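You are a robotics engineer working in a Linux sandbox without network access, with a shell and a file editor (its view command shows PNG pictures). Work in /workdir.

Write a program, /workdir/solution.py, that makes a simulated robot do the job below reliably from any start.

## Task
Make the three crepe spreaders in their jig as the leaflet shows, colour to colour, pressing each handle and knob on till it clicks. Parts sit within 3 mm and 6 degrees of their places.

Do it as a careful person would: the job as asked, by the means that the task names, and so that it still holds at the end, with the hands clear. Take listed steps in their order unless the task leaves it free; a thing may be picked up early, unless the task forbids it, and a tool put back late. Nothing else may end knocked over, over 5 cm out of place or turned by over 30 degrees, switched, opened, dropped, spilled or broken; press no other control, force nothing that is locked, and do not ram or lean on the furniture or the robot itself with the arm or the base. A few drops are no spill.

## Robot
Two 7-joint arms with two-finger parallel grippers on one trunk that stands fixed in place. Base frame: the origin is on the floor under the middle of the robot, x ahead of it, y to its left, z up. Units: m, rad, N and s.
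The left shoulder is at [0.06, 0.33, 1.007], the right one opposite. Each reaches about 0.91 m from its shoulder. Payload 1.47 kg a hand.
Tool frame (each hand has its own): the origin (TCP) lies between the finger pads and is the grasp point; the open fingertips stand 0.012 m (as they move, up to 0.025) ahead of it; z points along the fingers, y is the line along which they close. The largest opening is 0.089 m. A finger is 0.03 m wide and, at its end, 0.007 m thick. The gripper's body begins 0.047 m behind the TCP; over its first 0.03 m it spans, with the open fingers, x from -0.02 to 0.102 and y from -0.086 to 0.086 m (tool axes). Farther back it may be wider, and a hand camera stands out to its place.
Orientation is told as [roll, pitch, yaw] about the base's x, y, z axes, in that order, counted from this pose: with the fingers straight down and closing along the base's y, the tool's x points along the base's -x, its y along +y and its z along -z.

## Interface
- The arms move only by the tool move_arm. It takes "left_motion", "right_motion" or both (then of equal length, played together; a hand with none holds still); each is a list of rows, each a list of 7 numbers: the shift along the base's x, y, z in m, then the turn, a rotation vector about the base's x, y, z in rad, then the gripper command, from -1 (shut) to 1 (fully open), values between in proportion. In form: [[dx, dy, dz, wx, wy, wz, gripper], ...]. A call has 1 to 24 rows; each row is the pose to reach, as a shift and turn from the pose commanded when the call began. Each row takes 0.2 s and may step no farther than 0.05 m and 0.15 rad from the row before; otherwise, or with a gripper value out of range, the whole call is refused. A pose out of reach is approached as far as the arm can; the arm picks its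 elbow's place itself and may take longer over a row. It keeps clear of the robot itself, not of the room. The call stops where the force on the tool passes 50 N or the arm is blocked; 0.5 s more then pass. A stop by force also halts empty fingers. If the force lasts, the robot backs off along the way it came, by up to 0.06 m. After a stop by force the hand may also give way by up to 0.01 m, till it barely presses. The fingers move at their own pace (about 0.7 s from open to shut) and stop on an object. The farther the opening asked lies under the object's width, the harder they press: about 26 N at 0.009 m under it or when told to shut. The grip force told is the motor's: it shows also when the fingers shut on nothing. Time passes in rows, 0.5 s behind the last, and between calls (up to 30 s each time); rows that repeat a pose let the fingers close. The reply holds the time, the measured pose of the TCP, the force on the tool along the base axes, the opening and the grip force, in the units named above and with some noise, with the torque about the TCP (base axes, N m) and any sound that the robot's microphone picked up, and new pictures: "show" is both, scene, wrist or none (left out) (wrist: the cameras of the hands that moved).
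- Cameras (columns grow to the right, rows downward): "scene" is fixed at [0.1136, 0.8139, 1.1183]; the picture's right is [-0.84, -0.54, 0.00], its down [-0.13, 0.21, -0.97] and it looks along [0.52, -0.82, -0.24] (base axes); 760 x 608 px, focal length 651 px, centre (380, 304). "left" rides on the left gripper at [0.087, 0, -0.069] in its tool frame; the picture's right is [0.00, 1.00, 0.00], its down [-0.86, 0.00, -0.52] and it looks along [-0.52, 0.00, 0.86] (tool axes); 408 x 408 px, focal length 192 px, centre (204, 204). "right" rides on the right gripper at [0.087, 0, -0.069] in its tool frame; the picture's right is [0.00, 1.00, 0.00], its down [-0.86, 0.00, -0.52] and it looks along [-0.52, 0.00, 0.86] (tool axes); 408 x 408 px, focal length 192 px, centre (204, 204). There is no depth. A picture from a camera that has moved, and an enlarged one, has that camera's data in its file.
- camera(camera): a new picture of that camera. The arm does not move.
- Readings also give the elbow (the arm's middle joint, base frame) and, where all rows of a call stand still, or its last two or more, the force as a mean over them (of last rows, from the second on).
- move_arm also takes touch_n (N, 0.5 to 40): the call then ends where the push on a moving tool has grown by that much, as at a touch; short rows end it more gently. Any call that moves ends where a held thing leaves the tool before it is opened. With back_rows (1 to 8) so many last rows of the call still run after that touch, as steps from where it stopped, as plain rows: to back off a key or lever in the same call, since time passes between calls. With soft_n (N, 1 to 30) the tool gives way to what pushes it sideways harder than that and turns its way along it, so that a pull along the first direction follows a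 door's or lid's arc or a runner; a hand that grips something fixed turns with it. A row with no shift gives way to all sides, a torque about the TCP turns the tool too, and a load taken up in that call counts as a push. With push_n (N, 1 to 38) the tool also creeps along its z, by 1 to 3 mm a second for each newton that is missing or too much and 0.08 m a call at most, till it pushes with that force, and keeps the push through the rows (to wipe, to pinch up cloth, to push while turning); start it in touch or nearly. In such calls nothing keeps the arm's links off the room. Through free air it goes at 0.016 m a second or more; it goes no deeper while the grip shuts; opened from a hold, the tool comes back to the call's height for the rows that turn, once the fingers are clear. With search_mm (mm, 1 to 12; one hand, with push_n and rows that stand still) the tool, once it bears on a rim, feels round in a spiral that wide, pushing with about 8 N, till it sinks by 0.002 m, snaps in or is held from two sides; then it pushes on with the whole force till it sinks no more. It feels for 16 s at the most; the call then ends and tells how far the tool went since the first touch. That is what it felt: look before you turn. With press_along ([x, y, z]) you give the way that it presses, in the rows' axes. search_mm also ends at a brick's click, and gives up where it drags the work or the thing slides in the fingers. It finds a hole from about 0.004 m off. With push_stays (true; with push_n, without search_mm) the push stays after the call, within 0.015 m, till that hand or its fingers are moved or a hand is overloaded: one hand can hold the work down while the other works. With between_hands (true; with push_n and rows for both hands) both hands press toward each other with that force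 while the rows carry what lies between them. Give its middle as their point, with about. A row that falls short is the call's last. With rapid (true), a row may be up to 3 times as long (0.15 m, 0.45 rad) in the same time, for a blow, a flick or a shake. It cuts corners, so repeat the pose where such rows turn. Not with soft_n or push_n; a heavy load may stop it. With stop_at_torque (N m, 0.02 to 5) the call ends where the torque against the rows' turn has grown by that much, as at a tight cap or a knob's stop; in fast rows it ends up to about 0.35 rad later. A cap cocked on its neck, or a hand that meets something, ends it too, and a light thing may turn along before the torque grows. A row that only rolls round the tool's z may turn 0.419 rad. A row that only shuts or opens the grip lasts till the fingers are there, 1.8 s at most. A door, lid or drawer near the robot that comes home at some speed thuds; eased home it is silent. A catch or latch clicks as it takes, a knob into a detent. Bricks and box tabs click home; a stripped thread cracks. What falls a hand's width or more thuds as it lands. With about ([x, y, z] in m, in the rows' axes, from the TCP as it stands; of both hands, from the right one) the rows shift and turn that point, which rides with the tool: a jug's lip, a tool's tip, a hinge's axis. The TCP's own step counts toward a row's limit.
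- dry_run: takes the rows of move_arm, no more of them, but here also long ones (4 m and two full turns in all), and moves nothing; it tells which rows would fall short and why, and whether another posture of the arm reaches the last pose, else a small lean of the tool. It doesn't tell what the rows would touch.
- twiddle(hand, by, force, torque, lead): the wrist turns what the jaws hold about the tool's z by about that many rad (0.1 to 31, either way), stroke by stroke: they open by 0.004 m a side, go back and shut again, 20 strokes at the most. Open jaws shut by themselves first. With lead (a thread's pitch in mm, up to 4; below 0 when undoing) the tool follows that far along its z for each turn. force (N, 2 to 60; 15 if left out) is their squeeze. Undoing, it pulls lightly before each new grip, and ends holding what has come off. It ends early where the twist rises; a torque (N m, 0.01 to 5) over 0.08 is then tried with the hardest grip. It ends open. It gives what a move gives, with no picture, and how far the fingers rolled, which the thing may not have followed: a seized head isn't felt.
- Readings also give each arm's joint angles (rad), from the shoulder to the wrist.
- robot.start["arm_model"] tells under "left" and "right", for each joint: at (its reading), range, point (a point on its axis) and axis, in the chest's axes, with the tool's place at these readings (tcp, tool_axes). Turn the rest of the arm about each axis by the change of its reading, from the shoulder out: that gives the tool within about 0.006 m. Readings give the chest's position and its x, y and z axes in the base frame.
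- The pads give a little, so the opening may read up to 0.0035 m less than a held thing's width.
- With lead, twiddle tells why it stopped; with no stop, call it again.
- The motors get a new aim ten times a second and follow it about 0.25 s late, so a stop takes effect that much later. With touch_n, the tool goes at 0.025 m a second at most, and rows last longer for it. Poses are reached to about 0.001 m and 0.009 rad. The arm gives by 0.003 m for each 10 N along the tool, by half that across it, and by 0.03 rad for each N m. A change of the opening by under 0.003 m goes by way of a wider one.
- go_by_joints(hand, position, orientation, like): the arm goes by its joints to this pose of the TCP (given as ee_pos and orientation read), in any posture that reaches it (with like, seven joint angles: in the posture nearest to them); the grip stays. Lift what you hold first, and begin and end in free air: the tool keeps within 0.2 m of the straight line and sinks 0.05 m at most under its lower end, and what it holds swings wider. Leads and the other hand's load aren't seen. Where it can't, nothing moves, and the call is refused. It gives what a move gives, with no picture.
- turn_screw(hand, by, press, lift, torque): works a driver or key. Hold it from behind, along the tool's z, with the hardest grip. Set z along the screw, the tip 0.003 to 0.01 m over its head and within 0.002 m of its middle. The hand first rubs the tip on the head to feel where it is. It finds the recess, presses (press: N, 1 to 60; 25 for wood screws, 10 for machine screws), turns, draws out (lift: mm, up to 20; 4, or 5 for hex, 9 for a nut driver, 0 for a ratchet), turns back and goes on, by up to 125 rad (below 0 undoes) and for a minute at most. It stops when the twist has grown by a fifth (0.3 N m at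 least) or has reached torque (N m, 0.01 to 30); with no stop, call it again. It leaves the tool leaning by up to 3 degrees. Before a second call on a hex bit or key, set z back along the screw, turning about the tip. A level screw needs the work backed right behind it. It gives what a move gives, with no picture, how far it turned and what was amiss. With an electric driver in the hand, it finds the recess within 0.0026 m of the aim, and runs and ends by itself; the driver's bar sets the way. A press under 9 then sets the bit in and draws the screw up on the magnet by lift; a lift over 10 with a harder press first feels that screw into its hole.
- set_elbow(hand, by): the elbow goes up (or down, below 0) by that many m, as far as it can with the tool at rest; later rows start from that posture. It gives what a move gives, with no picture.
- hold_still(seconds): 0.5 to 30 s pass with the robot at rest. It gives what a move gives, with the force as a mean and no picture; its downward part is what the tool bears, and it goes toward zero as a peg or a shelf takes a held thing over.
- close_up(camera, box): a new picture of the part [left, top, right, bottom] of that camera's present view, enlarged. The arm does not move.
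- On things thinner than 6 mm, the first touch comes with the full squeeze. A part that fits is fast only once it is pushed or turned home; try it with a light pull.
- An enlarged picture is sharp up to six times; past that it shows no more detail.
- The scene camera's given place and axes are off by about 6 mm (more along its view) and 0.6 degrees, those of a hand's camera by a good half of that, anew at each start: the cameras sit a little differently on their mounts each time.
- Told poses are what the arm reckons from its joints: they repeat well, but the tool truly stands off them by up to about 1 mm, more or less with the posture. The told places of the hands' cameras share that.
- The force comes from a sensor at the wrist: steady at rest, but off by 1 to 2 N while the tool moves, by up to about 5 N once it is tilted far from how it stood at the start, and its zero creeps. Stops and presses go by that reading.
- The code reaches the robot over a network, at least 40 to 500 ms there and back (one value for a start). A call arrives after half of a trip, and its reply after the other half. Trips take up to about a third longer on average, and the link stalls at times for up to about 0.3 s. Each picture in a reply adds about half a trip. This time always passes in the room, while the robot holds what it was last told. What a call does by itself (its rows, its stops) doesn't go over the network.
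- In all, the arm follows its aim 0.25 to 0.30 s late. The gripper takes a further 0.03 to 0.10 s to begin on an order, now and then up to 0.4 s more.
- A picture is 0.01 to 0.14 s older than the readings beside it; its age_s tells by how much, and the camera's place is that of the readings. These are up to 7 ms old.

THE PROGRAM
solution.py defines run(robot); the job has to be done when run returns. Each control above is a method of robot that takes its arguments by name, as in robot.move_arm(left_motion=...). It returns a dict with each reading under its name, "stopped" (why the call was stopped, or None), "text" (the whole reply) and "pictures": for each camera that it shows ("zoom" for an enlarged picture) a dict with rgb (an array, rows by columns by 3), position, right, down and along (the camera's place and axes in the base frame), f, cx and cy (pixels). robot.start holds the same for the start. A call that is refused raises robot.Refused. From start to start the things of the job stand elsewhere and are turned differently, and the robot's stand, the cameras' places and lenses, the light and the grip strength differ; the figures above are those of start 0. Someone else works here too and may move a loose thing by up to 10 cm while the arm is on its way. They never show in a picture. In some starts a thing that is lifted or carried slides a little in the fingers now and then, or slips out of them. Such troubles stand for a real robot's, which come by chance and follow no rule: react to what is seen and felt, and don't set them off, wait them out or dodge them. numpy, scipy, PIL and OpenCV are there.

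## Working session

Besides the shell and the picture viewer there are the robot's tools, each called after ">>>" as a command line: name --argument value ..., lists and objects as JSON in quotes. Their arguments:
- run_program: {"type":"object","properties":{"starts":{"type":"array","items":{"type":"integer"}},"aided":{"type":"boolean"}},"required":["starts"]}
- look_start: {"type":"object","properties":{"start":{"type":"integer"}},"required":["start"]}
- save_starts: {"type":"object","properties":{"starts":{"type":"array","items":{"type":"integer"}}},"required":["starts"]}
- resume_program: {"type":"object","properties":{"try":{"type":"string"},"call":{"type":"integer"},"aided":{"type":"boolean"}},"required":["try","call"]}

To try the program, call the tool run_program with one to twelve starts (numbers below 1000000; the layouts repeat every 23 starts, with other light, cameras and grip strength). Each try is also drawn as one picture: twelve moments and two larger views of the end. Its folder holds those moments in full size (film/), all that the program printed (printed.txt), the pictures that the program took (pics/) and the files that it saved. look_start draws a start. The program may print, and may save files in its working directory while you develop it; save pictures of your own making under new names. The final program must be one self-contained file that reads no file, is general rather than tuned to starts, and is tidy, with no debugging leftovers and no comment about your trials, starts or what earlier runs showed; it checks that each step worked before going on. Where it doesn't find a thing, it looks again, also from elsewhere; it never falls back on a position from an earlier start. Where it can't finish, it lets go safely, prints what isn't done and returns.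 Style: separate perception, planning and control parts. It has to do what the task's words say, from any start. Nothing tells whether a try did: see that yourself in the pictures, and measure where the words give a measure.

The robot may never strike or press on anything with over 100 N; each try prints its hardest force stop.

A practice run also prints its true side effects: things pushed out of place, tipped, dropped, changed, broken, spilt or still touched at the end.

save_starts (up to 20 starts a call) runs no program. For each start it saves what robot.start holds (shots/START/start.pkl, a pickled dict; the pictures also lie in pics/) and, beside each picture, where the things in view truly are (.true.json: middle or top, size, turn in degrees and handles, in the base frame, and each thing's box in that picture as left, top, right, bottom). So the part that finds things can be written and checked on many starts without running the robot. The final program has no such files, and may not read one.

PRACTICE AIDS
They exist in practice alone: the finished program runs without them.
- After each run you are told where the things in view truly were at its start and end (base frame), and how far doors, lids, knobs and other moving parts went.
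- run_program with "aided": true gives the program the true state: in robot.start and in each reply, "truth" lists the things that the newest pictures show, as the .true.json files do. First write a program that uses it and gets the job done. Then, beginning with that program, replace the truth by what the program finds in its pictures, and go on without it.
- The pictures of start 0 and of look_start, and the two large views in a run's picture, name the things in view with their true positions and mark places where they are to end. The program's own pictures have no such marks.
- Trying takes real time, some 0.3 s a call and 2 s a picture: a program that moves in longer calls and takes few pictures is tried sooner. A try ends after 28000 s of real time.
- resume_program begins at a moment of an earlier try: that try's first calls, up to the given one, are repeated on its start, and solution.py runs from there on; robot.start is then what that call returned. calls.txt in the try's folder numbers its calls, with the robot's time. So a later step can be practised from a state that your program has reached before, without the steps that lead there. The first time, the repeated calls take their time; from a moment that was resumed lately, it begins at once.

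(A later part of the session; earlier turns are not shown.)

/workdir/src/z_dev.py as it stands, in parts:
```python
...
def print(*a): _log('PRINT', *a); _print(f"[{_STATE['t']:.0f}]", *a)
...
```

>>> run_program --starts '[68,69,70,71,72,73,74,75,76,77,78,79]' --aided true

```text
start 68: the program ran to its end; ended at 1288 s after 523 calls; force stops 0; side effects: none; picture: runs/016_start68/film.png
truly, at the start (base frame, m): short spreader bar middle [0.622, 0.257, 0.75], turned 50.0 degrees; medium spreader bar middle [0.467, 0.23, 0.75], turned 165.0 degrees; long spreader bar middle [0.702, 0.442, 0.75], turned 109.0 degrees; short spreader handle middle [0.664, -0.287, 0.821], turned -71.0 degrees; red handle knob middle [0.439, -0.258, 0.755], turned 28.0 degrees; medium spreader handle middle [0.631, -0.193, 0.831], turned -71.0 degrees; green handle knob middle [0.842, -0.173, 0.755], turned -111.0 degrees; long spreader handle middle [0.647, -0.24, 0.841], turned -71.0 degrees; blue handle knob middle [0.613, -0.389, 0.755], turned -10.0 degrees; handle stand middle [0.647, -0.24, 0.751], turned -71.0 degrees
truly, at the end (base frame, m): short spreader bar middle [0.64, 0.11, 0.762], turned 90.0 degrees; medium spreader bar middle [0.641, 0.025, 0.762], turned 90.0 degrees; long spreader bar middle [0.64, -0.06, 0.762], turned 90.0 degrees; short spreader handle middle [0.64, 0.11, 0.831], turned -72.0 degrees; red handle knob middle [0.64, 0.11, 0.907], turned 27.0 degrees; medium spreader handle middle [0.641, 0.025, 0.841], turned -76.0 degrees; green handle knob middle [0.697, 0.062, 0.765], turned 134.0 degrees; long spreader handle middle [0.64, -0.06, 0.851], turned 1.0 degrees; blue handle knob middle [0.64, -0.06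, 0.947], turned -11.0 degrees; handle stand middle [0.646, -0.24, 0.751], turned -70.0 degrees
[160] (let go of red bar)
[163] red bar: it slipped out
[244] (let go of blue bar)
[247] blue bar: it slipped out
[383] (let go of green handle)
[400] green handle: it isn't seen in the fingers
[500] (let go of blue handle)
[503] blue handle: it slipped out
[656] (let go of green knob)
[659] green knob: it slipped out
[686] green knob: no grasp was found
[726] green knob: no grasp was found
[759] green knob: no grasp was found
[807] green knob: no grasp was found
[896] green knob: no grasp was found
[928] green knob: no grasp was found
[968] green knob: no grasp was found
[1003] green knob: no grasp was found
[1044] green knob: no grasp was found
[1090] green knob: no grasp was found
[1124] green knob: no grasp was found
[1172] green knob: no grasp was found
[1222] green knob: no grasp was found
[1255] green knob: no grasp was found
[1288] Not done: green knob

start 69: the program ran to its end; ended at 957 s after 527 calls; force stops 0; side effects: green knob is still touched; picture: runs/016_start69/film.png
truly, at the start (base frame, m): short spreader bar middle [0.768, 0.23, 0.75], turned -173.0 degrees; medium spreader bar middle [0.446, 0.106, 0.75], turned -25.0 degrees; long spreader bar middle [0.665, 0.173, 0.75], turned -39.0 degrees; short spreader handle middle [0.616, -0.428, 0.821], turned -98.0 degrees; red handle knob middle [0.52, -0.382, 0.755], turned 130.0 degrees; medium spreader handle middle [0.631, -0.329, 0.831], turned -98.0 degrees; green handle knob middle [0.658, -0.505, 0.755], turned -175.0 degrees; long spreader handle middle [0.624, -0.378, 0.841], turned -98.0 degrees; blue handle knob middle [0.448, -0.226, 0.755], turned 148.0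 degrees; handle stand middle [0.624, -0.378, 0.751], turned -98.0 degrees
truly, at the end (base frame, m): short spreader bar middle [0.641, 0.01, 0.762], turned -90.0 degrees; medium spreader bar middle [0.64, -0.075, 0.762], turned -90.0 degrees; long spreader bar middle [0.64, -0.159, 0.762], turned -90.0 degrees; short spreader handle middle [0.641, 0.01, 0.831], turned -99.0 degrees; red handle knob middle [0.641, 0.01, 0.907], turned 145.0 degrees; medium spreader handle middle [0.64, -0.075, 0.841], turned -97.0 degrees; long spreader handle middle [0.64, -0.159, 0.851], turned -99.0 degrees; blue handle knob middle [0.64, -0.159, 0.947], turned 132.0 degrees; handle stand middle [0.623, -0.382, 0.751], turned -98.0 degrees
[146] (let go of red bar)
[149] red bar: it slipped out
[268] blue bar: the fingers missed it
[520] (let go of green knob)
[523] green knob: it slipped out
[669] green knob: it wasn't found
[825] green knob: it wasn't found
[948] green knob: it wasn't found
[957] Not done: green knob

start 70: the program ran to its end; ended at 735 s after 351 calls; force stops 0; side effects: none; picture: runs/016_start70/film.png
truly, at the start (base frame, m): short spreader bar middle [0.684, 0.269, 0.75], turned -163.0 degrees; medium spreader bar middle [0.461, 0.087, 0.75], turned 136.0 degrees; long spreader bar middle [0.586, 0.25, 0.75], turned -29.0 degrees; short spreader handle middle [0.681, -0.431, 0.821], turned -103.0 degrees; red handle knob middle [0.593, -0.431, 0.755], turned -4.0 degrees; medium spreader handle middle [0.704, -0.333, 0.831], turned -103.0 degrees; green handle knob middle [0.788, -0.358, 0.755], turned 28.0 degrees; long spreader handle middle [0.693, -0.382, 0.841], turned -103.0 degrees; blue handle knob middle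 [0.726, -0.513, 0.755], turned -143.0 degrees; handle stand middle [0.693, -0.382, 0.751], turned -103.0 degrees
truly, at the end (base frame, m): short spreader bar middle [0.64, 0.01, 0.762], turned -90.0 degrees; medium spreader bar middle [0.641, -0.075, 0.762], turned 90.0 degrees; long spreader bar middle [0.641, -0.159, 0.762], turned -90.0 degrees; short spreader handle middle [0.64, 0.01, 0.831], turned -23.0 degrees; red handle knob middle [0.64, 0.01, 0.907], turned 11.0 degrees; medium spreader handle middle [0.641, -0.075, 0.841], turned -90.0 degrees; green handle knob middle [0.641, -0.075, 0.927], turned 30.0 degrees; long spreader handle middle [0.641, -0.159, 0.851], turned -95.0 degrees; blue handle knob middle [0.641, -0.159, 0.947], turned -154.0 degrees; handle stand middle [0.692, -0.382, 0.751], turned -103.0 degrees
[320] (let go of red handle)
[323] red handle: it slipped out
[578] (let go of blue knob)
[582] blue knob: it slipped out
[628] blue knob: it slipped out
[735] All three spreaders are made.

start 71: the program ran to its end; ended at 642 s after 305 calls; force stops 0; side effects: none; picture: runs/016_start71/film.png
truly, at the start (base frame, m): short spreader bar middle [0.416, 0.223, 0.75], turned -158.0 degrees; medium spreader bar middle [0.529, 0.136, 0.75], turned 152.0 degrees; long spreader bar middle [0.684, 0.219, 0.75], turned -48.0 degrees; short spreader handle middle [0.706, -0.326, 0.821], turned -58.0 degrees; red handle knob middle [0.524, -0.27, 0.755], turned -98.0 degrees; medium spreader handle middle [0.653, -0.241, 0.831], turned -58.0 degrees; green handle knob middle [0.863, -0.309, 0.755], turned 131.0 degrees; long spreader handle middle [0.679, -0.283, 0.841], turned -58.0 degrees; blue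 handle knob middle [0.393, -0.391, 0.755], turned 173.0 degrees; handle stand middle [0.679, -0.283, 0.751], turned -58.0 degrees
truly, at the end (base frame, m): short spreader bar middle [0.639, 0.06, 0.762], turned -90.0 degrees; medium spreader bar middle [0.64, -0.025, 0.762], turned 90.0 degrees; long spreader bar middle [0.639, -0.11, 0.762], turned -90.0 degrees; short spreader handle middle [0.639, 0.06, 0.831], turned -56.0 degrees; red handle knob middle [0.639, 0.06, 0.907], turned -98.0 degrees; medium spreader handle middle [0.64, -0.025, 0.841], turned -29.0 degrees; green handle knob middle [0.64, -0.025, 0.927], turned 130.0 degrees; long spreader handle middle [0.639, -0.11, 0.851], turned -57.0 degrees; blue handle knob middle [0.639, -0.11, 0.947], turned 144.0 degrees; handle stand middle [0.679, -0.282, 0.751], turned -58.0 degrees
[169] (let go of red bar)
[173] red bar: it slipped out
[332] red handle: it isn't seen where it was
[642] All three spreaders are made.

start 72: the program ran to its end; ended at 1131 s after 461 calls; force stops 0; side effects: none; picture: runs/016_start72/film.png
truly, at the start (base frame, m): short spreader bar middle [0.746, 0.383, 0.75], turned -9.0 degrees; medium spreader bar middle [0.403, 0.127, 0.75], turned 20.0 degrees; long spreader bar middle [0.67, 0.388, 0.75], turned -17.0 degrees; short spreader handle middle [0.731, -0.277, 0.821], turned -92.0 degrees; red handle knob middle [0.435, -0.044, 0.755], turned 138.0 degrees; medium spreader handle middle [0.735, -0.177, 0.831], turned -92.0 degrees; green handle knob middle [0.581, -0.143, 0.755], turned -154.0 degrees; long spreader handle middle [0.733, -0.227, 0.841], turned -92.0 degrees; blue handle knob middle [0.612, -0.251, 0.755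], turned -139.0 degrees; handle stand middle [0.733, -0.227, 0.751], turned -92.0 degrees
truly, at the end (base frame, m): short spreader bar middle [0.64, 0.16, 0.762], turned -90.0 degrees; medium spreader bar middle [0.64, 0.075, 0.762], turned 90.0 degrees; long spreader bar middle [0.65, 0.521, 0.751], turned 90.0 degrees; short spreader handle middle [0.731, -0.277, 0.821], turned -92.0 degrees; red handle knob middle [0.435, -0.044, 0.755], turned 138.0 degrees; medium spreader handle middle [0.735, -0.177, 0.831], turned -92.0 degrees; green handle knob middle [0.581, -0.143, 0.755], turned -154.0 degrees; long spreader handle middle [0.733, -0.227, 0.841], turned -92.0 degrees; blue handle knob middle [0.612, -0.251, 0.755], turned -139.0 degrees; handle stand middle [0.733, -0.227, 0.751], turned -92.0 degrees
[254] (let go of blue bar)
[258] blue bar: it slipped out
[312] blue bar: it slipped out
[431] blue bar: it slipped out
[550] blue bar: it slipped out
[991] blue bar: it slipped out
[1130] Not done: blue bar, red handle, green handle, blue handle, red knob, green knob, blue knob

start 73: the program ran to its end; ended at 648 s after 320 calls; force stops 0; side effects: none; picture: runs/016_start73/film.png
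truly, at the start (base frame, m): short spreader bar middle [0.741, 0.337, 0.75], turned 9.0 degrees; medium spreader bar middle [0.63, 0.394, 0.75], turned -23.0 degrees; long spreader bar middle [0.549, 0.211, 0.75], turned 94.0 degrees; short spreader handle middle [0.821, -0.263, 0.821], turned -59.0 degrees; red handle knob middle [0.605, -0.152, 0.755], turned -52.0 degrees; medium spreader handle middle [0.769, -0.177, 0.831], turned -59.0 degrees; green handle knob middle [0.677, -0.338, 0.755], turned 101.0 degrees; long spreader handle middle [0.795, -0.22, 0.841], turned -59.0 degrees; blue handle knob middle [0.481, 0.075, 0.755], turned 53.0 degrees
truly, at the end (base frame, m): short spreader bar middle [0.64, 0.11, 0.762], turned 90.0 degrees; medium spreader bar middle [0.641, 0.025, 0.762], turned -90.0 degrees; long spreader bar middle [0.64, -0.059, 0.762], turned 90.0 degrees; short spreader handle middle [0.64, 0.11, 0.831], turned -48.0 degrees; red handle knob middle [0.64, 0.11, 0.907], turned -166.0 degrees; medium spreader handle middle [0.641, 0.025, 0.841], turned -23.0 degrees; green handle knob middle [0.641, 0.025, 0.927], turned 101.0 degrees; long spreader handle middle [0.64, -0.059, 0.851], turned -49.0 degrees; blue handle knob middle [0.64, -0.059, 0.947], turned 67.0 degrees
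[398] (let go of red knob)
[402] red knob: it slipped out
[648] All three spreaders are made.

start 74: the program ran to its end; ended at 1090 s after 466 calls; force stops 0; side effects: none; picture: runs/016_start74/film.png
truly, at the start (base frame, m): short spreader bar middle [0.552, 0.449, 0.75], turned -44.0 degrees; medium spreader bar middle [0.461, 0.214, 0.75], turned -13.0 degrees; long spreader bar middle [0.672, 0.415, 0.75], turned -178.0 degrees; short spreader handle middle [0.719, -0.186, 0.821], turned -129.0 degrees; red handle knob middle [0.716, -0.361, 0.755], turned 51.0 degrees; medium spreader handle middle [0.781, -0.108, 0.831], turned -129.0 degrees; green handle knob middle [0.546, -0.16, 0.755], turned -106.0 degrees; long spreader handle middle [0.75, -0.147, 0.841], turned -129.0 degrees; blue handle knob middle [0.482, -0.178, 0.755], turned -2.0 degrees; spreader leaflet middle [0.842, 0.372, 0.873], turned -80.0 degrees; handle stand middle [0.75, -0.147, 0.751], turned -129.0 degrees
truly, at the end (base frame, m): short spreader bar middle [0.641, 0.16, 0.762], turned -90.0 degrees; medium spreader bar middle [0.405, -0.012, 0.751], turned -135.0 degrees; long spreader bar middle [0.64, -0.009, 0.762], turned 90.0 degrees; short spreader handle middle [0.719, -0.186, 0.821], turned -129.0 degrees; red handle knob middle [0.716, -0.361, 0.755], turned 51.0 degrees; medium spreader handle middle [0.781, -0.108, 0.831], turned -129.0 degrees; green handle knob middle [0.546, -0.16, 0.755], turned -106.0 degrees; long spreader handle middle [0.75, -0.147, 0.841], turned -129.0 degrees; blue handle knob middle [0.482, -0.178, 0.755], turned -2.0 degrees; spreader leaflet middle [0.842, 0.372, 0.873], turned -80.0 degrees
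[221] (let go of green bar)
[224] green bar: it slipped out
[283] green bar: the fingers missed it
[1090] Not done: green bar, red handle, green handle, blue handle, red knob, green knob, blue knob

start 75: the program ran to its end; ended at 688 s after 335 calls; force stops 0; side effects: none; picture: runs/016_start75/film.png
truly, at the start (base frame, m): short spreader bar middle [0.709, 0.18, 0.75], turned -109.0 degrees; medium spreader bar middle [0.587, 0.305, 0.75], turned 36.0 degrees; long spreader bar middle [0.515, 0.12, 0.75], turned -41.0 degrees; short spreader handle middle [0.732, -0.422, 0.821], turned -62.0 degrees; red handle knob middle [0.485, -0.434, 0.755], turned 112.0 degrees; medium spreader handle middle [0.685, -0.334, 0.831], turned -62.0 degrees; green handle knob middle [0.527, -0.49, 0.755], turned 77.0 degrees; long spreader handle middle [0.709, -0.378, 0.841], turned -62.0 degrees; blue handle knob middle [0.797, -0.142, 0.755], turned -40.0 degrees; handle stand middle [0.709, -0.378, 0.751], turned -62.0 degrees
truly, at the end (base frame, m): short spreader bar middle [0.641, 0.01, 0.762], turned -90.0 degrees; medium spreader bar middle [0.639, -0.074, 0.762], turned 90.0 degrees; long spreader bar middle [0.641, -0.161, 0.762], turned -90.0 degrees; short spreader handle middle [0.641, 0.01, 0.831], turned -63.0 degrees; medium spreader handle middle [0.639, -0.074, 0.841], turned 8.0 degrees; long spreader handle middle [0.641, -0.161, 0.851], turned -14.0 degrees; blue handle knob middle [0.641, -0.161, 0.947], turned -11.0 degrees; handle stand middle [0.708, -0.378, 0.751], turned -62.0 degrees
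[199] green bar: it can't be fitted as it is held
[383] (let go of green handle)
[387] green handle: it isn't seen in the fingers
[482] (let go of blue handle)
[569] (let go of green knob)
[572] green knob: it slipped out
[688] All three spreaders are made.

start 76: the program ran to its end; ended at 497 s after 258 calls; force stops 0; side effects: none; picture: runs/016_start76/film.png
truly, at the start (base frame, m): short spreader bar middle [0.577, 0.226, 0.75], turned 0.0 degrees; medium spreader bar middle [0.489, 0.353, 0.75], turned -13.0 degrees; long spreader bar middle [0.67, 0.363, 0.75], turned 166.0 degrees; short spreader handle middle [0.791, -0.301, 0.821], turned -111.0 degrees; red handle knob middle [0.546, -0.159, 0.755], turned 169.0 degrees; medium spreader handle middle [0.827, -0.208, 0.831], turned -111.0 degrees; green handle knob middle [0.483, -0.052, 0.755], turned -38.0 degrees; long spreader handle middle [0.809, -0.254, 0.841], turned -111.0 degrees; blue handle knob middle [0.713, -0.41, 0.755], turned -72.0 degrees; handle stand middle [0.809, -0.254, 0.751], turned -111.0 degrees
truly, at the end (base frame, m): short spreader bar middle [0.641, 0.11, 0.762], turned -90.0 degrees; medium spreader bar middle [0.64, 0.025, 0.762], turned -90.0 degrees; long spreader bar middle [0.641, -0.059, 0.762], turned 90.0 degrees; short spreader handle middle [0.641, 0.11, 0.831], turned -112.0 degrees; red handle knob middle [0.641, 0.11, 0.907], turned 170.0 degrees; medium spreader handle middle [0.64, 0.025, 0.841], turned -66.0 degrees; green handle knob middle [0.64, 0.025, 0.927], turned -8.0 degrees; long spreader handle middle [0.641, -0.059, 0.851], turned -88.0 degrees; blue handle knob middle [0.641, -0.059, 0.947], turned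 -71.0 degrees
[348] (let go of blue handle)
[497] All three spreaders are made.

start 77: the program ran to its end; ended at 993 s after 473 calls; force stops 0; side effects: none; picture: runs/016_start77/film.png
truly, at the start (base frame, m): short spreader bar middle [0.619, 0.356, 0.75], turned 13.0 degrees; medium spreader bar middle [0.441, -0.008, 0.75], turned 155.0 degrees; long spreader bar middle [0.386, 0.225, 0.75], turned -169.0 degrees; short spreader handle middle [0.653, -0.276, 0.821], turned -95.0 degrees; red handle knob middle [0.493, -0.318, 0.755], turned -173.0 degrees; medium spreader handle middle [0.663, -0.176, 0.831], turned -95.0 degrees; green handle knob middle [0.792, -0.021, 0.755], turned -33.0 degrees; long spreader handle middle [0.658, -0.226, 0.841], turned -95.0 degrees; blue handle knob middle [0.466, -0.152, 0.755], turned 37.0 degrees; handle stand middle [0.658, -0.226, 0.751], turned -95.0 degrees
truly, at the end (base frame, m): short spreader bar middle [0.649, 0.518, 0.751], turned -90.0 degrees; medium spreader bar middle [0.641, 0.075, 0.762], turned 90.0 degrees; long spreader bar middle [0.639, -0.01, 0.762], turned 90.0 degrees; short spreader handle middle [0.653, -0.276, 0.821], turned -95.0 degrees; red handle knob middle [0.493, -0.318, 0.755], turned -173.0 degrees; medium spreader handle middle [0.663, -0.176, 0.831], turned -95.0 degrees; green handle knob middle [0.792, -0.021, 0.755], turned -33.0 degrees; long spreader handle middle [0.658, -0.226, 0.841], turned -95.0 degrees; blue handle knob middle [0.466, -0.152, 0.755], turned 37.0 degrees; handle stand middle [0.658, -0.226, 0.751], turned -95.0 degrees
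[140] (let go of red bar)
[143] red bar: it slipped out
[993] Not done: red bar, red handle, green handle, blue handle, red knob, green knob, blue knob

start 78: the program ran to its end; ended at 764 s after 367 calls; force stops 0; side effects: none; picture: runs/016_start78/film.png
truly, at the start (base frame, m): short spreader bar middle [0.734, 0.35, 0.75], turned 5.0 degrees; medium spreader bar middle [0.425, 0.076, 0.75], turned -54.0 degrees; long spreader bar middle [0.586, 0.296, 0.75], turned -99.0 degrees; short spreader handle middle [0.755, -0.26, 0.821], turned -58.0 degrees; red handle knob middle [0.494, -0.43, 0.755], turned -7.0 degrees; medium spreader handle middle [0.701, -0.175, 0.831], turned -58.0 degrees; green handle knob middle [0.489, -0.137, 0.755], turned 45.0 degrees; long spreader handle middle [0.728, -0.218, 0.841], turned -58.0 degrees; blue handle knob middle [0.799, 0.062, 0.755], turned -180.0 degrees
truly, at the end (base frame, m): short spreader bar middle [0.641, 0.111, 0.762], turned 90.0 degrees; medium spreader bar middle [0.639, 0.026, 0.762], turned -90.0 degrees; long spreader bar middle [0.64, -0.059, 0.762], turned -90.0 degrees; short spreader handle middle [0.641, 0.111, 0.831], turned -40.0 degrees; red handle knob middle [0.641, 0.111, 0.907], turned -11.0 degrees; medium spreader handle middle [0.639, 0.026, 0.841], turned -135.0 degrees; green handle knob middle [0.639, 0.026, 0.927], turned 27.0 degrees; long spreader handle middle [0.64, -0.059, 0.851], turned -60.0 degrees; blue handle knob middle [0.64, -0.059, 0.947], turned 154.0 degrees
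[342] (let go of green handle)
[346] green handle: it isn't seen in the fingers
[419] green handle: it couldn't be brought there
[590] red knob: it slipped out
[764] All three spreaders are made.

start 79: the program ran to its end; ended at 1835 s after 835 calls; force stops 0; side effects: none; picture: runs/016_start79/film.png
truly, at the start (base frame, m): short spreader bar middle [0.673, 0.396, 0.75], turned 169.0 degrees; medium spreader bar middle [0.446, -0.019, 0.75], turned 14.0 degrees; long spreader bar middle [0.402, 0.273, 0.75], turned 11.0 degrees; short spreader handle middle [0.599, -0.248, 0.821], turned -107.0 degrees; red handle knob middle [0.846, -0.206, 0.755], turned 177.0 degrees; medium spreader handle middle [0.628, -0.152, 0.831], turned -107.0 degrees; green handle knob middle [0.71, -0.37, 0.755], turned 11.0 degrees; long spreader handle middle [0.613, -0.2, 0.841], turned -107.0 degrees; blue handle knob middle [0.468, -0.197, 0.755], turned -83.0 degrees; handle stand middle [0.613, -0.2, 0.751], turned -107.0 degrees
truly, at the end (base frame, m): short spreader bar middle [0.641, 0.161, 0.762], turned 90.0 degrees; medium spreader bar middle [0.64, 0.075, 0.762], turned 90.0 degrees; long spreader bar middle [0.64, -0.01, 0.762], turned -90.0 degrees; short spreader handle middle [0.641, 0.161, 0.831], turned -90.0 degrees; red handle knob middle [0.641, 0.161, 0.907], turned 178.0 degrees; medium spreader handle middle [0.64, 0.075, 0.841], turned -85.0 degrees; green handle knob middle [0.64, 0.075, 0.927], turned 23.0 degrees; long spreader handle middle [0.64, -0.01, 0.851], turned -75.0 degrees; blue handle knob middle [0.64, -0.01, 0.947], turned -113.0 degrees; handle stand middle [0.613, -0.2, 0.751], turned -107.0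 degrees
[176] red bar: it slipped out
[229] (let go of red bar)
[233] red bar: it slipped out
[423] (let go of green bar)
[427] green bar: it slipped out
[687] (let go of blue bar)
[690] blue bar: it slipped out
[743] blue bar: it slipped out
[933] red bar: it slipped out
[1034] green bar: it isn't seen where it was
[1139] green bar: it slipped out
[1441] green bar: it slipped out
[1706] (let go of green knob)
[1710] green knob: it slipped out
[1835] All three spreaders are made.
```

```bash
cd /workdir && cat dev/seg.sh && grep -v '^\[.*\]    #' runs/016_start77/log.txt | awk -F'[][]' '$2+0>=139 && $2+0<=420' | cut -c1-260
```

```text
#!/bin/bash
# seg.sh RUN t0 t1 [width]
awk -v a=$2 -v b=$3 '{t=substr($0,2,6)+0} t>=a && t<=b' /workdir/runs/$1/log.txt | sed -e 's/array(//g; s/  */ /g; s/{.show.: .wrist.}/LOOK/; s/the force on the tool changed.*/touch/; s/stopped in row//; s/(\(left\|right\) hand)//' | cut -c1-${4:-200}
[ 140.0] DROP red bar 14 21 [0.6374 0.1888 0.8519]
[ 143.0] PRINT red bar: it slipped out
[ 143.0] FREE_HANDS
[ 143.0] RELEASE
[ 146.3] FIT_PART red bar
[ 146.3] FIND red bar
[ 153.0]  find_anyhow red bar v[15] p=[0.6379 0.2148 0.7618] z=[-0.258  0.965 -0.052] yaw=15.0 sup=1.00 pnt=0.85 n=61 e=0.08 TRUE c=[0.64, 0.205, 0.763] tilt=90 err=[ 0.5  0.1 -0.6] (5.5s)
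[ 162.3]  find_anyhow red bar v[16] p=[0.638  0.2146 0.7619] z=[-0.262  0.964 -0.042] yaw=15.2 sup=1.00 pnt=0.85 n=86 e=0.10 TRUE c=[0.64, 0.205, 0.763] tilt=90 err=[ 0.6 -0.  -0.7] (2.1s)
[ 162.3]  fit_sightings red bar (array([0.6405, 0.2051, 0.762 ]), array([ 0.258, -0.965,  0.046]))  TRUE c=[0.64, 0.205, 0.763] tilt=90
[ 162.3] PICK red bar None (0.1s)
[ 162.3] REARRANGE red bar
[ 162.3] PICK red bar None (3.8s)
[ 162.3] PICK red bar ('left', array([ 0.26, -0.  ]), array([ 0.    ,  0.0225, -0.01  ]), 0.03, array([ 0.2 ,  0.41, -0.01,  1.24,  0.05,  1.47,  0.45])) (1.0s)
[ 177.7]  find_again red bar v[17] p=[0.6428 0.1952 0.7625] z=[ 0.259 -0.965  0.046] yaw=15.0 sup=1.00 pnt=0.85 n=100 e=0.20 TRUE c=[0.64, 0.205, 0.763] tilt=90 err=[ 0.2 -0.1 -0.9] (0.0s)
[ 184.6]  find_held red bar v[18] p=[0.6434 0.1954 0.8029] z=[ 0.26  -0.964  0.049] yaw=15.1 sup=1.00 pnt=0.85 n=108 e=0.15 TRUE c=[0.641, 0.205, 0.803] tilt=92 err=[-0.2  0.1 -0.6] (0.6s)
[ 184.6] SET_DOWN
[ 192.5] RELEASE
[ 195.6] FIT_PART red bar
[ 195.6] FIND red bar
[ 204.1]  find_anyhow red bar v[19] p=[0.6506 0.3489 0.7503] z=[0.007 1.    0.027] yaw=-0.3 sup=1.00 pnt=0.85 n=58 e=0.11 TRUE c=[0.651, 0.339, 0.751] tilt=90 err=[-0.4 -0.1 -1. ] (3.1s)
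[ 215.4]  find_anyhow red bar v[20] p=[0.6551 0.34   0.7368] z=[-0.026  0.04  -0.999] yaw=0.1 sup=0.98 pnt=0.83 n=79 e=0.11 TRUE c=[0.651, 0.339, 0.751] tilt=90 err=[ 4.4  0.6 -4.2] (2.3s)
[ 215.4]  fit_sightings red bar (array([0.6504, 0.3388, 0.7512]), array([ 0.001,  1.   , -0.019]))  TRUE c=[0.651, 0.339, 0.751] tilt=90
[ 215.4] PICK red bar None (0.1s)
[ 215.4] REARRANGE red bar
[ 215.4] PICK red bar None (3.4s)
[ 215.4] PICK red bar ('left', array([-0.  , -0.02]), array([ 0.    , -0.0225, -0.01  ]), 0.03, array([-0.03,  0.45,  0.01,  1.18,  0.02,  1.54, -0.02])) (1.8s)
[ 232.7]  find_again red bar v[21] p=[0.6508 0.349  0.751 ] z=[ 0.004  1.    -0.019] yaw=-0.3 sup=0.94 pnt=0.79 n=95 e=0.24 TRUE c=[0.651, 0.339, 0.751] tilt=90 err=[-0.3 -0.   0.2] (0.0s)
[ 239.6]  find_held red bar v[22] p=[0.6509 0.3493 0.7909] z=[ 0.     1.    -0.019] yaw=-0.0 sup=1.00 pnt=0.85 n=106 e=0.13 TRUE c=[0.651, 0.339, 0.791] tilt=90 err=[-0.1  0.3  0.1] (1.2s)
[ 239.6] SET_DOWN
[ 247.6] RELEASE
[ 250.6] FIT_PART red bar
[ 250.6] FIND red bar
[ 258.5]  find_anyhow red bar v[23] p=[0.649  0.3676 0.7414] z=[-0.037  0.08  -0.996] yaw=0.5 sup=1.00 pnt=0.85 n=59 e=0.16 TRUE c=[0.65, 0.366, 0.751] tilt=90 err=[-0.6  0.8  0.4] (3.1s)
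[ 270.0]  find_anyhow red bar v[24] p=[0.6488 0.3764 0.7523] z=[-0.014  1.    -0.028] yaw=0.7 sup=1.00 pnt=0.85 n=82 e=0.09 TRUE c=[0.65, 0.366, 0.751] tilt=90 err=[-1.   0.4  1.5] (4.2s)
[ 270.0]  fit_sightings red bar (array([0.6494, 0.3667, 0.7508]), array([-0.008,  0.999, -0.042]))  TRUE c=[0.65, 0.366, 0.751] tilt=90
[ 270.0] PICK red bar None (0.1s)
[ 270.0] REARRANGE red bar
[ 270.0] PICK red bar None (3.9s)
[ 270.0] PICK red bar ('left', array([ 0.01, -0.02]), array([ 0.    , -0.0225, -0.01  ]), 0.03, array([-0.09,  0.45,  0.02,  1.18,  0.03,  1.54, -0.07])) (1.2s)
[ 286.8]  find_again red bar v[25] p=[0.6497 0.3765 0.7504] z=[-0.006  0.999 -0.042] yaw=0.3 sup=0.95 pnt=0.80 n=97 e=0.23 TRUE c=[0.65, 0.366, 0.751] tilt=90 err=[-0.2  0.5 -0.2] (0.0s)
[ 293.5]  find_held red bar v[26] p=[0.6495 0.3765 0.7909] z=[-0.007  0.999 -0.043] yaw=0.4 sup=1.00 pnt=0.85 n=107 e=0.12 TRUE c=[0.65, 0.366, 0.791] tilt=91 err=[-0.5  0.5  0.3] (1.4s)
[ 293.5] SET_DOWN
[ 301.7] RELEASE
[ 304.7] FIT_PART red bar
[ 304.7] FIND red bar
[ 312.4]  find_anyhow red bar v[27] p=[0.6493 0.4003 0.7404] z=[ 0.04  -0.003 -0.999] yaw=0.5 sup=1.00 pnt=0.85 n=59 e=0.14 TRUE c=[0.65, 0.399, 0.751] tilt=90 err=[-1.1  1.3 -0.6] (5.8s)
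[ 324.2]  find_anyhow red bar v[28] p=[0.6489 0.4091 0.7516] z=[-0.019  0.999 -0.039] yaw=1.0 sup=1.00 pnt=0.85 n=83 e=0.09 TRUE c=[0.65, 0.399, 0.751] tilt=90 err=[-0.9  0.1  1. ] (3.1s)
[ 324.2]  fit_sightings red bar (array([0.6494, 0.3996, 0.7499]), array([-0.012,  0.999, -0.053]))  TRUE c=[0.65, 0.399, 0.751] tilt=90
[ 324.2] PICK red bar None (0.1s)
[ 324.2] REARRANGE red bar
[ 324.2] PICK red bar None (3.1s)
[ 324.2] PICK red bar ('left', array([0.01, 0.  ]), array([ 0.    , -0.0225, -0.01  ]), 0.03, array([-0.16,  0.44,  0.02,  1.19,  0.04,  1.52, -0.13])) (1.1s)
[ 340.9]  find_again red bar v[29] p=[0.6493 0.409  0.7496] z=[-0.013  0.998 -0.053] yaw=0.8 sup=1.00 pnt=0.85 n=100 e=0.20 TRUE c=[0.65, 0.399, 0.751] tilt=90 err=[-0.6 -0.  -0.9] (0.0s)
[ 347.6]  find_held red bar v[30] p=[0.6491 0.4096 0.7909] z=[-0.021  0.998 -0.053] yaw=1.3 sup=1.00 pnt=0.85 n=109 e=0.17 TRUE c=[0.649, 0.399, 0.791] tilt=93 err=[0.3 0.6 0.5] (1.0s)
[ 347.6] SET_DOWN
[ 355.7] RELEASE
[ 358.7] FIT_PART green bar
[ 358.7] PICK green bar ('right', array([1.14, 0.5 ]), array([-0.0029,  0.    ,  0.0112]), 0.042, array([-1.17,  0.42,  1.86,  2.04, -0.23,  0.78, -0.39])) (1.1s)
[ 371.3]  find_again green bar v[31] p=[ 0.441  -0.0092  0.7596] z=[ 0. -0.  1.] yaw=65.4 sup=1.00 pnt=0.99 n=193 e=0.29 TRUE c=[0.441, -0.008, 0.75] tilt=0 err=[-0.  -1.2 -0.4] (0.0s)
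[ 378.2]  find_held green bar v[32] p=[ 0.4414 -0.0092  0.7995] z=[0.004 0.01  1.   ] yaw=65.3 sup=1.00 pnt=0.99 n=153 e=0.16 TRUE c=[0.442, -0.008, 0.79] tilt=0 err=[-0.6 -1.3 -0.5] (1.8s)
[ 378.2] INSERT
[ 378.2] BRING
[ 385.1]  find_held green bar v[33] p=[0.6411 0.0751 0.8148] z=[ 0.003 -0.002  1.   ] yaw=0.1 sup=1.00 pnt=0.99 n=173 e=0.18 TRUE c=[0.641, 0.076, 0.805] tilt=1 err=[ 0.  -0.9 -0.2] (0.8s)
[ 385.1]  find_base jig v[33] p=[0.6401 0.0741 0.7401] z=[ 0.001 -0.001  1.   ] yaw=0.1 sup=0.81 pnt=0.81 n=157 e=0.35 (0.1s)
[ 388.3]  find_held green bar v[34] p=[0.6403 0.0738 0.7918] z=[ 0.003 -0.002  1.   ] yaw=0.1 sup=0.99 pnt=0.99 n=172 e=0.19 TRUE c=[0.64, 0.075, 0.782] tilt=1 err=[ 0.2 -1.2 -0.2] (0.9s)
[ 388.3] LOWER
[ 392.2] LOWER -> True
[ 392.2] RELEASE
[ 396.0]  is_seated green bar v[35] True (0.1s)
[ 396.0] FIT_PART blue bar
[ 396.0] PICK blue bar ('right', array([1.77, 0.5 ]), array([-0.0029,  0.    ,  0.0112]), 0.042, array([ 0.28,  0.48,  0.79,  1.44,  0.03,  1.  , -0.83])) (0.6s)
[ 405.9]  find_again blue bar v[36] p=[0.386  0.2236 0.7601] z=[0. 0. 1.] yaw=101.1 sup=1.00 pnt=0.99 n=213 e=0.23 TRUE c=[0.386, 0.225, 0.75] tilt=0 err=[ 0.  -1.4  0.1] (0.1s)
[ 413.0]  find_held blue bar v[37] p=[0.3855 0.2234 0.7986] z=[-0.003  0.005  1.   ] yaw=101.4 sup=0.92 pnt=0.98 n=134 e=0.27 TRUE c=[0.386, 0.225, 0.789] tilt=1 err=[-0.5 -1.7 -0.4] (1.1s)
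[ 413.0] INSERT
[ 413.0] BRING
```

```bash
cd /workdir && dev/seg.sh 016_start77 184 196 260; cat dev/load.py; cat dev/sh.py; cat dev/res.py; python3 - <<'EOF'
import pickle, numpy as np
np.set_printoptions(precision=3, suppress=True, linewidth=200)
M=pickle.load(open('/workdir/runs/016_start77/moves.pkl','rb'))
for m in M:
    if m[5] is not None and 184<m[7]<197: print(m[0], m[7], m[3][:3,3], 'y',m[3][:3,1],'z', m[3][:3,2])
EOF
```

```text
[ 184.6] #92 l 1 [0. 0. 0.] LOOK p=[0.6405, 0.2061, 0.8241] w=0.02 F=[-0.2, 0.4, -0.2] 
[ 184.6] find_held red bar v[18] p=[0.6434 0.1954 0.8029] z=[ 0.26 -0.964 0.049] yaw=15.1 sup=1.00 pnt=0.85 n=108 e=0.15 TRUE c=[0.641, 0.205, 0.803] tilt=92 err=[-0.2 0.1 -0.6] (0.6s)
[ 184.6] SET_DOWN
[ 188.5] #94 l 11 [ 9.5 166.6 -8.9] p=[0.6493, 0.373, 0.8152] w=0.02 F=[-0.4, 0.4, -3.6] q=[-0.58 0.87 0.3 1.4 0.63 1.31 -0.64] 
[ 190.3] #95 l 6 [ 0.7 -0.3 -30. ] {'touch_n': 6} p=[0.6503, 0.3723, 0.7851] w=0.02 F=[-0.4, 0.6, -3.6] 
[ 192.5] #96 l 8 [ 0. 0. -14.9] {'touch_n': 4} p=[0.6503, 0.3724, 0.771] w=0.02 F=[-0.5, 0.5, -3.5] 
[ 192.5] RELEASE
[ 193.7] #97 l 2 [0. 0. 0.] p=[0.6503, 0.373, 0.7713] w=0.0293 F=[0.7, 0.1, -0.7] 
[ 195.6] #98 l 6 [-0. 51.4 39.8] p=[0.6502, 0.4238, 0.81] w=0.0295 F=[-0.1, 0.5, -3.3] 
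[ 195.6] FIT_PART red bar
[ 195.6] FIND red bar
import glob,pickle,json,sys,time
for _f in sorted(glob.glob('/workdir/src/[a-y]_*.py')): exec(compile(open(_f).read(),_f,'exec'))
sys.path.insert(0,'/workdir/dev')
from mont import mont
np.set_printoptions(precision=4,suppress=True,linewidth=200)
_s=pickle.load(open('/workdir/shots/0/start.pkl','rb'))
_R0=np.diag([-1.,1,-1])
def tool_of(r,side): return pose(r[side+'_ee_pos'],Rotation.from_euler('xyz',r[side+'_orientation']).as_matrix()@_R0)
def told(p): return pose(p['position'],turn(turn_vector(np.column_stack([p['right'],p['down'],p['along']]))))
_M=inverse(tool_of(_s,'left'))@told(_s['pictures']['left'])
def mkview(p,lens,w=0.0888): return View(p,lens,told(p)@inverse(_M),w)
def draw(view,items,k=2,boxes=(),reach=.001):
    im=cv2.resize(view.rgb[:,:,::-1].astype(np.uint8),None,fx=k,fy=k,interpolation=cv2.INTER_CUBIC)
    for shape,at in items:
        e=trace(shape,at,view,reach,Boxes(view.gripper+list(boxes)))
        if e is None: continue
        px=view.project(carry(at,e.points))[0];g=e.found&(np.abs(misfit(e,at))<0.6+0.0005*e.scale)
        for p,o in zip(px,g): cv2.circle(im,tuple(int(round(x)) for x in (p+.5)*k-.5),1,(255,255,0) if o else (255,0,255),-1)
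    return im
def fs(f): return 'None' if f is None else f"p={f.pose[:3,3]} z={f.pose[:3,2].round(3)} yaw={np.degrees(heading_of(f.pose[:3,0])):.1f} sup={f.support:.2f} pnt={f.painted:.2f} n={f.count} e={f.error:.3f}"
exec(open('/workdir/dev/vw.py').read())
# sh.py RUN out k i j k ...   (views with model overlay of the world at that time when index has suffix o)
V=loadviews(sys.argv[1]);k=float(sys.argv[2]);ims=[]
for a in sys.argv[3:]:
    v=V[int(a.rstrip('o'))];w=world_at(v)
    kk=k*408/v.rgb.shape[0]
    im=draw(v,[(t.shape,t.pose) for t in w.parts if t.pose is not None],kk) if a.endswith('o') else bgr(v,kk)
    cv2.putText(im,a,(5,20),0,.7,(0,255,255),2);ims.append(im)
n=max(1,int(1700//ims[0].shape[1]));S=ims[0].shape
ims=[cv2.resize(i,S[1::-1]) for i in ims]
n=min(n,len(ims))
while len(ims)%n: ims.append(np.zeros_like(ims[0]))
cv2.imwrite('/tmp/sh.png',np.vstack([np.hstack(ims[i:i+n]) for i in range(0,len(ims),n)]))
# res.py RUN CALL [script.py]: builds solution.py that restores the job's state at that call
import sys,pickle,re,subprocess,numpy as np,glob
run,call=sys.argv[1],int(sys.argv[2])
log=open(f'/workdir/runs/{run}/log.txt').read()
t=float(re.search(r'\[\s*([\d.]+)\]\s+#%d '%call,log).group(1))
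D=pickle.load(open(f'/workdir/runs/{run}/views.pkl','rb'))
d=next((x for x in D if x['t']>=t),D[-1])
lens={x['side']:x['lens'].tolist() for x in D}
poses={k:None if v is None else v.tolist() for k,v in d['poses'].items()}
held=(d['side'],d['part'],d['hold'].tolist()) if d['part']!='None' and d['t']==t else None
s=f'''
_POSES={poses!r}
_LENS={lens!r}
_HELD={held!r}
def _restore(self):
    w=self.world
    for t in (w.jig,w.leaflet,w.stand,*w.parts): t.pose=None if _POSES[str(t)] is None else np.array(_POSES[str(t)])
    for p in w.parts:
        b=w.base_of(p)
        if p.pose is not None and b.pose is not None and p.apart(p.pose,w.seat(p))<0.005: p.fitted=p.clicked=True
    for h in self.hands:
        h.set_home(w);h.lens.error=np.array(_LENS[h.side]);h.asked=h.opening
        if _HELD and _HELD[0]==h.side:
            h.part=next(p for p in w.parts if str(p)==_HELD[1]);h.hold=np.array(_HELD[2]);h.asked=0;h.part.fitted=False
    for p in w.parts:
        if p.pose is None: p.last_seen=min((h.tool[:3,3] for h in self.hands),key=lambda x:np.linalg.norm(x-w.jig.pose[:3,3]))
    _log('RESTORED',[str(p) for p in w.parts if not p.fitted])
    if _HELD: self.free_hands()
Job.get_ready=_restore
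'''
if len(sys.argv)>3: s+=open(sys.argv[3]).read()
open('/tmp/extra.py','w').write(s)
subprocess.run('cd /workdir; ./build.sh /tmp/extra.py',shell=True)
print('t',t,'view t',d['t'],'held',held and held[:2],'unknown',[k for k,v in poses.items() if v is None])
92 184.6 [0.64  0.206 0.824] y [ 0.258 -0.965  0.049] z [ 0.011 -0.048 -0.999]
94 188.5 [0.64  0.206 0.824] y [ 0.258 -0.965  0.049] z [ 0.013 -0.047 -0.999]
95 190.3 [0.649 0.373 0.815] y [ 0.001 -0.615  0.788] z [-0.002 -0.788 -0.615]
96 192.5 [0.65  0.372 0.785] y [ 0.001 -0.615  0.788] z [-0.002 -0.788 -0.615]
97 193.7 [0.65  0.372 0.771] y [ 0.001 -0.615  0.788] z [-0.002 -0.788 -0.615]
98 195.6 [0.65  0.373 0.771] y [-0.003 -0.613  0.79 ] z [ 0.001 -0.79  -0.613]
```

```bash
cd /workdir && dev/seg.sh 016_start72 288 314 220 | tail -22; echo ......; dev/seg.sh 016_start74 220 420 200 | grep -v '#' | head -50; echo .....;  dev/seg.sh 016_start69 505 530 200
```

```text
[ 290.9] #122 l 11 [ 0. 0. 231.] p=[0.5627, 0.3238, 1.0595] w=0.0889 F=[-0.1, -0.3, -0.2] q=[-0.51 -0.05 0.15 2.08 -2.09 -0.65 1.69] 
[ 294.3] #123 l J p=[0.6596, 0.2832, 1.0603] w=0.0889 F=[-0.1, -0.1, -0.2] q=[ 0.48 0.07 -0.39 1.88 -0.09 0.71 0.26] 
[ 297.4] #124 l 11 [ -0.3 0.1 -224.4] p=[0.6591, 0.2833, 0.835] w=0.0416 F=[-0.1, 0.0, -0.1] q=[ 0.38 0.41 -0.28 2.15 0.04 0.11 0.22] 
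[ 298.6] #125 l 1 [0. 0. 0.] LOOK p=[0.6591, 0.2833, 0.8355] w=0.0416 F=[-0.1, 0.0, -0.2] 
[ 298.6] find_again blue bar v[27] p=[0.662 0.284 0.7593] z=[0.001 0.01 1. ] yaw=6.2 sup=1.00 pnt=0.99 n=214 e=0.17 TRUE c=[0.66, 0.283, 0.75] tilt=0 err=[ 2. 0.9 -0.7] (0.1s)
[ 302.6] #126 l 14 [ 0.1 0.5 -65. ] {'touch_n': 6} p=[0.6591, 0.2835, 0.771] w=0.0416 F=[-0.2, 0.1, -0.2] q=[ 0.31 0.57 -0.22 2.13 0.06 -0.04 0.21] 
[ 304.3] #127 l 2 [0. 0. 0.] p=[0.659, 0.2839, 0.7709] w=0.022 F=[-0.1, -0.2, 0.2] 
[ 306.0] #128 l 4 [ 0. 0. 40.] p=[0.6588, 0.2833, 0.8109] w=0.022 F=[0.0, 0.0, -0.7] 
[ 307.1] #129 l 1 [0. 0. 0.] LOOK p=[0.6587, 0.2837, 0.8104] w=0.022 F=[-0.3, 0.1, -0.6] 
[ 307.1] find_held blue bar v[28] p=[0.6619 0.2848 0.7989] z=[0.011 0.01 1. ] yaw=6.2 sup=0.95 pnt=0.98 n=148 e=0.22 TRUE c=[0.66, 0.284, 0.789] tilt=0 err=[ 1.8 0.7 -0.1] (2.2s)
[ 307.1] INSERT
[ 307.1] BRING
[ 312.3] #131 l 19 [ -20.3 -293.4 14.1] p=[0.6449, 0.0904, 0.8542] w=0.0 F=[-1.3, -1.8, -0.2] q=[ 0.84 0.48 -0.45 1.98 -0.11 0.27 0.62] STOP  13 : the held thing left the tool; the commanded pose is now the measured one
[ 312.3] PRINT blue bar: it slipped out
[ 312.3] FREE_HANDS
[ 312.3] RELEASE
[ 314.0] #132 l 2 [0. 0. 0.] p=[0.6461, 0.0957, 0.8543] w=0.042 F=[0.0, 0.2, -0.2] 
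......
[ 220.7] DROP green bar 14 21 [0.6113 0.0963 0.8562]
[ 224.3] PRINT green bar: it slipped out
[ 224.3] FREE_HANDS
[ 224.3] RELEASE
[ 228.0] FIT_PART green bar
[ 228.0] FIND green bar
[ 236.4] find_anyhow green bar v[20] p=[0.6351 0.0904 0.738 ] z=[-0.068 -0.035 -0.997] yaw=29.4 sup=1.00 pnt=0.85 n=53 e=0.11 TRUE c=[0.627, 0.084, 0.771] tilt=90 err=[ 8.7 6.7 -23. ] (2.2s)
[ 248.3] find_anyhow green bar v[21] p=[0.6312 0.0761 0.7681] z=[ 0.477 -0.876 -0.07 ] yaw=29.1 sup=1.00 pnt=0.85 n=117 e=0.09 TRUE c=[0.627, 0.084, 0.771] tilt=90 err=[-0.6 0.9 -2.2] (2.3s)
[ 248.3] fit_sightings green bar ([0.6262, 0.085 , 0.7699]), [-0.068, -0.106, -0.992])) TRUE c=[0.627, 0.084, 0.771] tilt=90
[ 248.3] PICK green bar None (0.1s)
[ 248.3] REARRANGE green bar
[ 248.3] PICK green bar None (7.3s)
[ 248.3] PICK green bar None (5.1s)
[ 248.3] PICK green bar ('left', [ 0.52, -0.11]), [ 0. , -0. , -0.0355]), 0.03, [0.35, 0.59, 0. , 0.96, 0.12, 1.62, 0.87])) (1.3s)
[ 274.0] find_again green bar v[22] p=[0.6263 0.0839 0.7595] z=[-0.069 -0.105 -0.992] yaw=28.6 sup=0.88 pnt=0.73 n=109 e=0.57 TRUE c=[0.627, 0.084, 0.771] tilt=90 err=[-0. 0.9 -1.6] (0.1s)
[ 279.6] RELEASE
[ 283.3] PRINT green bar: the fingers missed it
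[ 283.3] FREE_HANDS
[ 283.3] FIT_PART green bar
[ 283.3] FIND green bar
[ 292.4] find_anyhow green bar v[23] p=[0.6021 0.0096 0.7517] z=[-0.073 -0.058 -0.996] yaw=162.3 sup=1.00 pnt=0.85 n=74 e=0.14 TRUE c=[0.602, 0.01, 0.763] tilt=90 err=[ 0.9 0.2 -1.3] (2.5s)
[ 305.4] find_anyhow green bar v[24] p=[0.5974 0.0012 0.7642] z=[-0.302 -0.953 0. ] yaw=162.4 sup=1.00 pnt=0.85 n=93 e=0.08 TRUE c=[0.602, 0.01, 0.763] tilt=90 err=[-1.5 0.8 1.2] (5.9s)
[ 305.4] fit_sightings green bar ([0.6001, 0.0119, 0.7657]), [-0.304, -0.953, 0.016])) TRUE c=[0.602, 0.01, 0.763] tilt=90
[ 305.4] PICK green bar None (0.3s)
[ 305.4] REARRANGE green bar
[ 305.4] PICK green bar None (7.2s)
[ 305.4] PICK green bar ('left', [-0.31, -0.03]), [-0. , -0.0225, -0.01 ]), 0.03, [ 0.49, 0.66, 0.06, 0.84, -0.02, 1.67, 0.23])) (2.6s)
[ 328.1] find_again green bar v[25] p=[0.5992 0.0016 0.7657] z=[-0.288 -0.958 0.016] yaw=163.3 sup=0.93 pnt=0.78 n=113 e=0.21 TRUE c=[0.602, 0.01, 0.763] tilt=90 err=[0.1 1.1 2.5] (0.0s)
[ 336.5] find_held green bar v[26] p=[0.5989 0.0034 0.802 ] z=[-0.292 -0.956 0.015] yaw=163.0 sup=1.00 pnt=0.85 n=137 e=0.15 TRUE c=[0.602, 0.011, 0.803] tilt=90 err=[-0.1 1.9 -1.2] (1.1s)
[ 336.5] SET_DOWN
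[ 347.0] RELEASE
[ 350.6] FIT_PART green bar
[ 350.6] FIND green bar
[ 359.5] find_anyhow green bar v[27] p=[ 0.4055 -0.0098 0.7365] z=[ 0.081 0.153 -0.985] yaw=134.1 sup=1.00 pnt=0.85 n=70 e=0.12 TRUE c=[0.403, -0.013, 0.751] tilt=90 err=[ 1.7 1.6 -4.6] (1.8s)
[ 370.1] find_anyhow green bar v[28] p=[ 0.3969 -0.0192 0.7495] z=[-0.716 -0.697 0.051] yaw=134.2 sup=0.96 pnt=0.81 n=102 e=0.13 TRUE c=[0.403, -0.013, 0.751] tilt=90 err=[ 1. 0.7 -2. ] (1.1s)
[ 370.1] fit_sightings green bar ([ 0.4038, -0.0123, 0.75 ]), [-0.719, -0.695, 0.018])) TRUE c=[0.403, -0.013, 0.751] tilt=90
[ 370.1] PICK green bar None (0.1s)
[ 370.1] REARRANGE green bar
[ 370.1] PICK green bar None (5.5s)
[ 370.1] PICK green bar ('left', [-0.8 , 0.01]), [-0. , -0.0225, -0.01 ]), 0.03, [ 0.58, 0.04, 0.17, 1.73, 0.01, 1.36, -0.05])) (0.9s)
[ 385.0] find_again green bar v[29] p=[ 0.3961 -0.0188 0.7503] z=[-0.717 -0.697 0.018] yaw=134.2 sup=1.00 pnt=0.85 n=119 e=0.19 TRUE c=[0.403, -0.013, 0.751] tilt=90 err=[ 0.3 1.2 -0.9] (0.0s)
[ 393.2] find_held green bar v[30] p=[ 0.3972 -0.0171 0.7897] z=[-0.719 -0.695 0.019] yaw=134.0 sup=1.00 pnt=0.85 n=136 e=0.20 TRUE c=[0.404, -0.012, 0.791] tilt=90 err=[ 0.4 1.9 -1.4] (0.8s)
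[ 393.2] SET_DOWN
[ 402.0] RELEASE
[ 405.6] FIT_PART green bar
[ 405.6] FIND green bar
[ 414.7] find_anyhow green bar v[31] p=[ 0.3956 -0.0181 0.7471] z=[-0.734 -0.677 -0.059] yaw=132.7 sup=1.00 pnt=0.85 n=69 e=0.09 TRUE c=[0.402, -0.012, 0.751] tilt=90 err=[ 0.9 0.7 -3.3] (2.6s)
.....
[ 508.0] #244 r 14 [ -3.2 -2.1 -65.6] {'touch_n': 6} p=[0.6559, -0.5065, 0.7697] w=0.0456 F=[0.0, 0.0, -0.4] q=[-0.35 0.64 0.06 2.14 0.02 -0.29 -0.06] 
[ 509.4] #245 r 2 [0. 0. 0.] p=[0.6562, -0.5063, 0.7696] w=0.0257 F=[0.0, -0.1, -0.3] 
[ 510.9] #246 r 4 [ 0. 0. 40.] p=[0.6558, -0.5058, 0.8097] w=0.0257 F=[0.1, -0.1, -0.6] 
[ 511.7] #247 r 1 [0. 0. 0.] LOOK p=[0.6558, -0.5058, 0.8093] w=0.0257 F=[0.0, 0.0, -0.7] 
[ 511.7] find_held green knob v[60] p=[ 0.6567 -0.508 0.7779] z=[-0.001 0.001 1. ] yaw=0.1 sup=1.00 pnt=1.00 n=125 e=0.12 TRUE c=[0.658, -0.507, 0.794] tilt=0 err=[-1.3 -1. -1.6] (0.1s)
[ 511.7] INSERT
[ 511.7] BRING
[ 518.0] #250 r 24 [-125.8 222.6 160.6] p=[0.5295, -0.2834, 0.9703] w=0.0257 F=[0.0, -0.1, -0.7] q=[-0.5 -0.37 0.66 2.62 0.14 0.2 0.21] 
[ 519.7] #251 r 5 [ 0.5 123.9 -0.4] p=[0.5297, -0.1597, 0.9695] w=0.0257 F=[0.2, -0.1, -0.6] 
[ 519.7] DROP green knob 28 39 [ 0.5297 -0.1597 0.9695]
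[ 521.2] #252 r 3 [0. 0. 0.] p=[0.5296, -0.1595, 0.9695] w=0.042 F=[0.0, 0.0, -0.5] heard: thud 
[ 522.8] #253 r 3 [0. 0. 0.] p=[0.5296, -0.1596, 0.9695] w=0.0 F=[0.1, -0.1, -0.4] 
[ 522.8] PRINT green knob: it slipped out
[ 522.8] FREE_HANDS
[ 522.8] RELEASE
[ 524.3] #254 r 2 [0. 0. 0.] p=[0.5296, -0.1596, 0.9695] w=0.0464 F=[0.0, -0.1, -0.4] 
[ 526.1] #255 r 6 [ 0. 0. 65.] p=[0.5303, -0.16, 1.0352] w=0.0464 F=[0.0, 0.3, -0.5] 
[ 526.1] FIT_PART green knob
[ 526.1] FIND green knob
[ 528.3] #256 r J p=[0.5274, -0.1633, 1.0595] w=0.0461 F=[0.3, 0.2, -1.0] q=[ 0.23 -0.06 0.11 1.88 0.01 1.18 -0.01] 
[ 529.9] #257 r 5 [ -0.7 0.2 -74.3] p=[0.5262, -0.1625, 0.986] w=0.0887 F=[0.1, 0.3, -0.3] 
```

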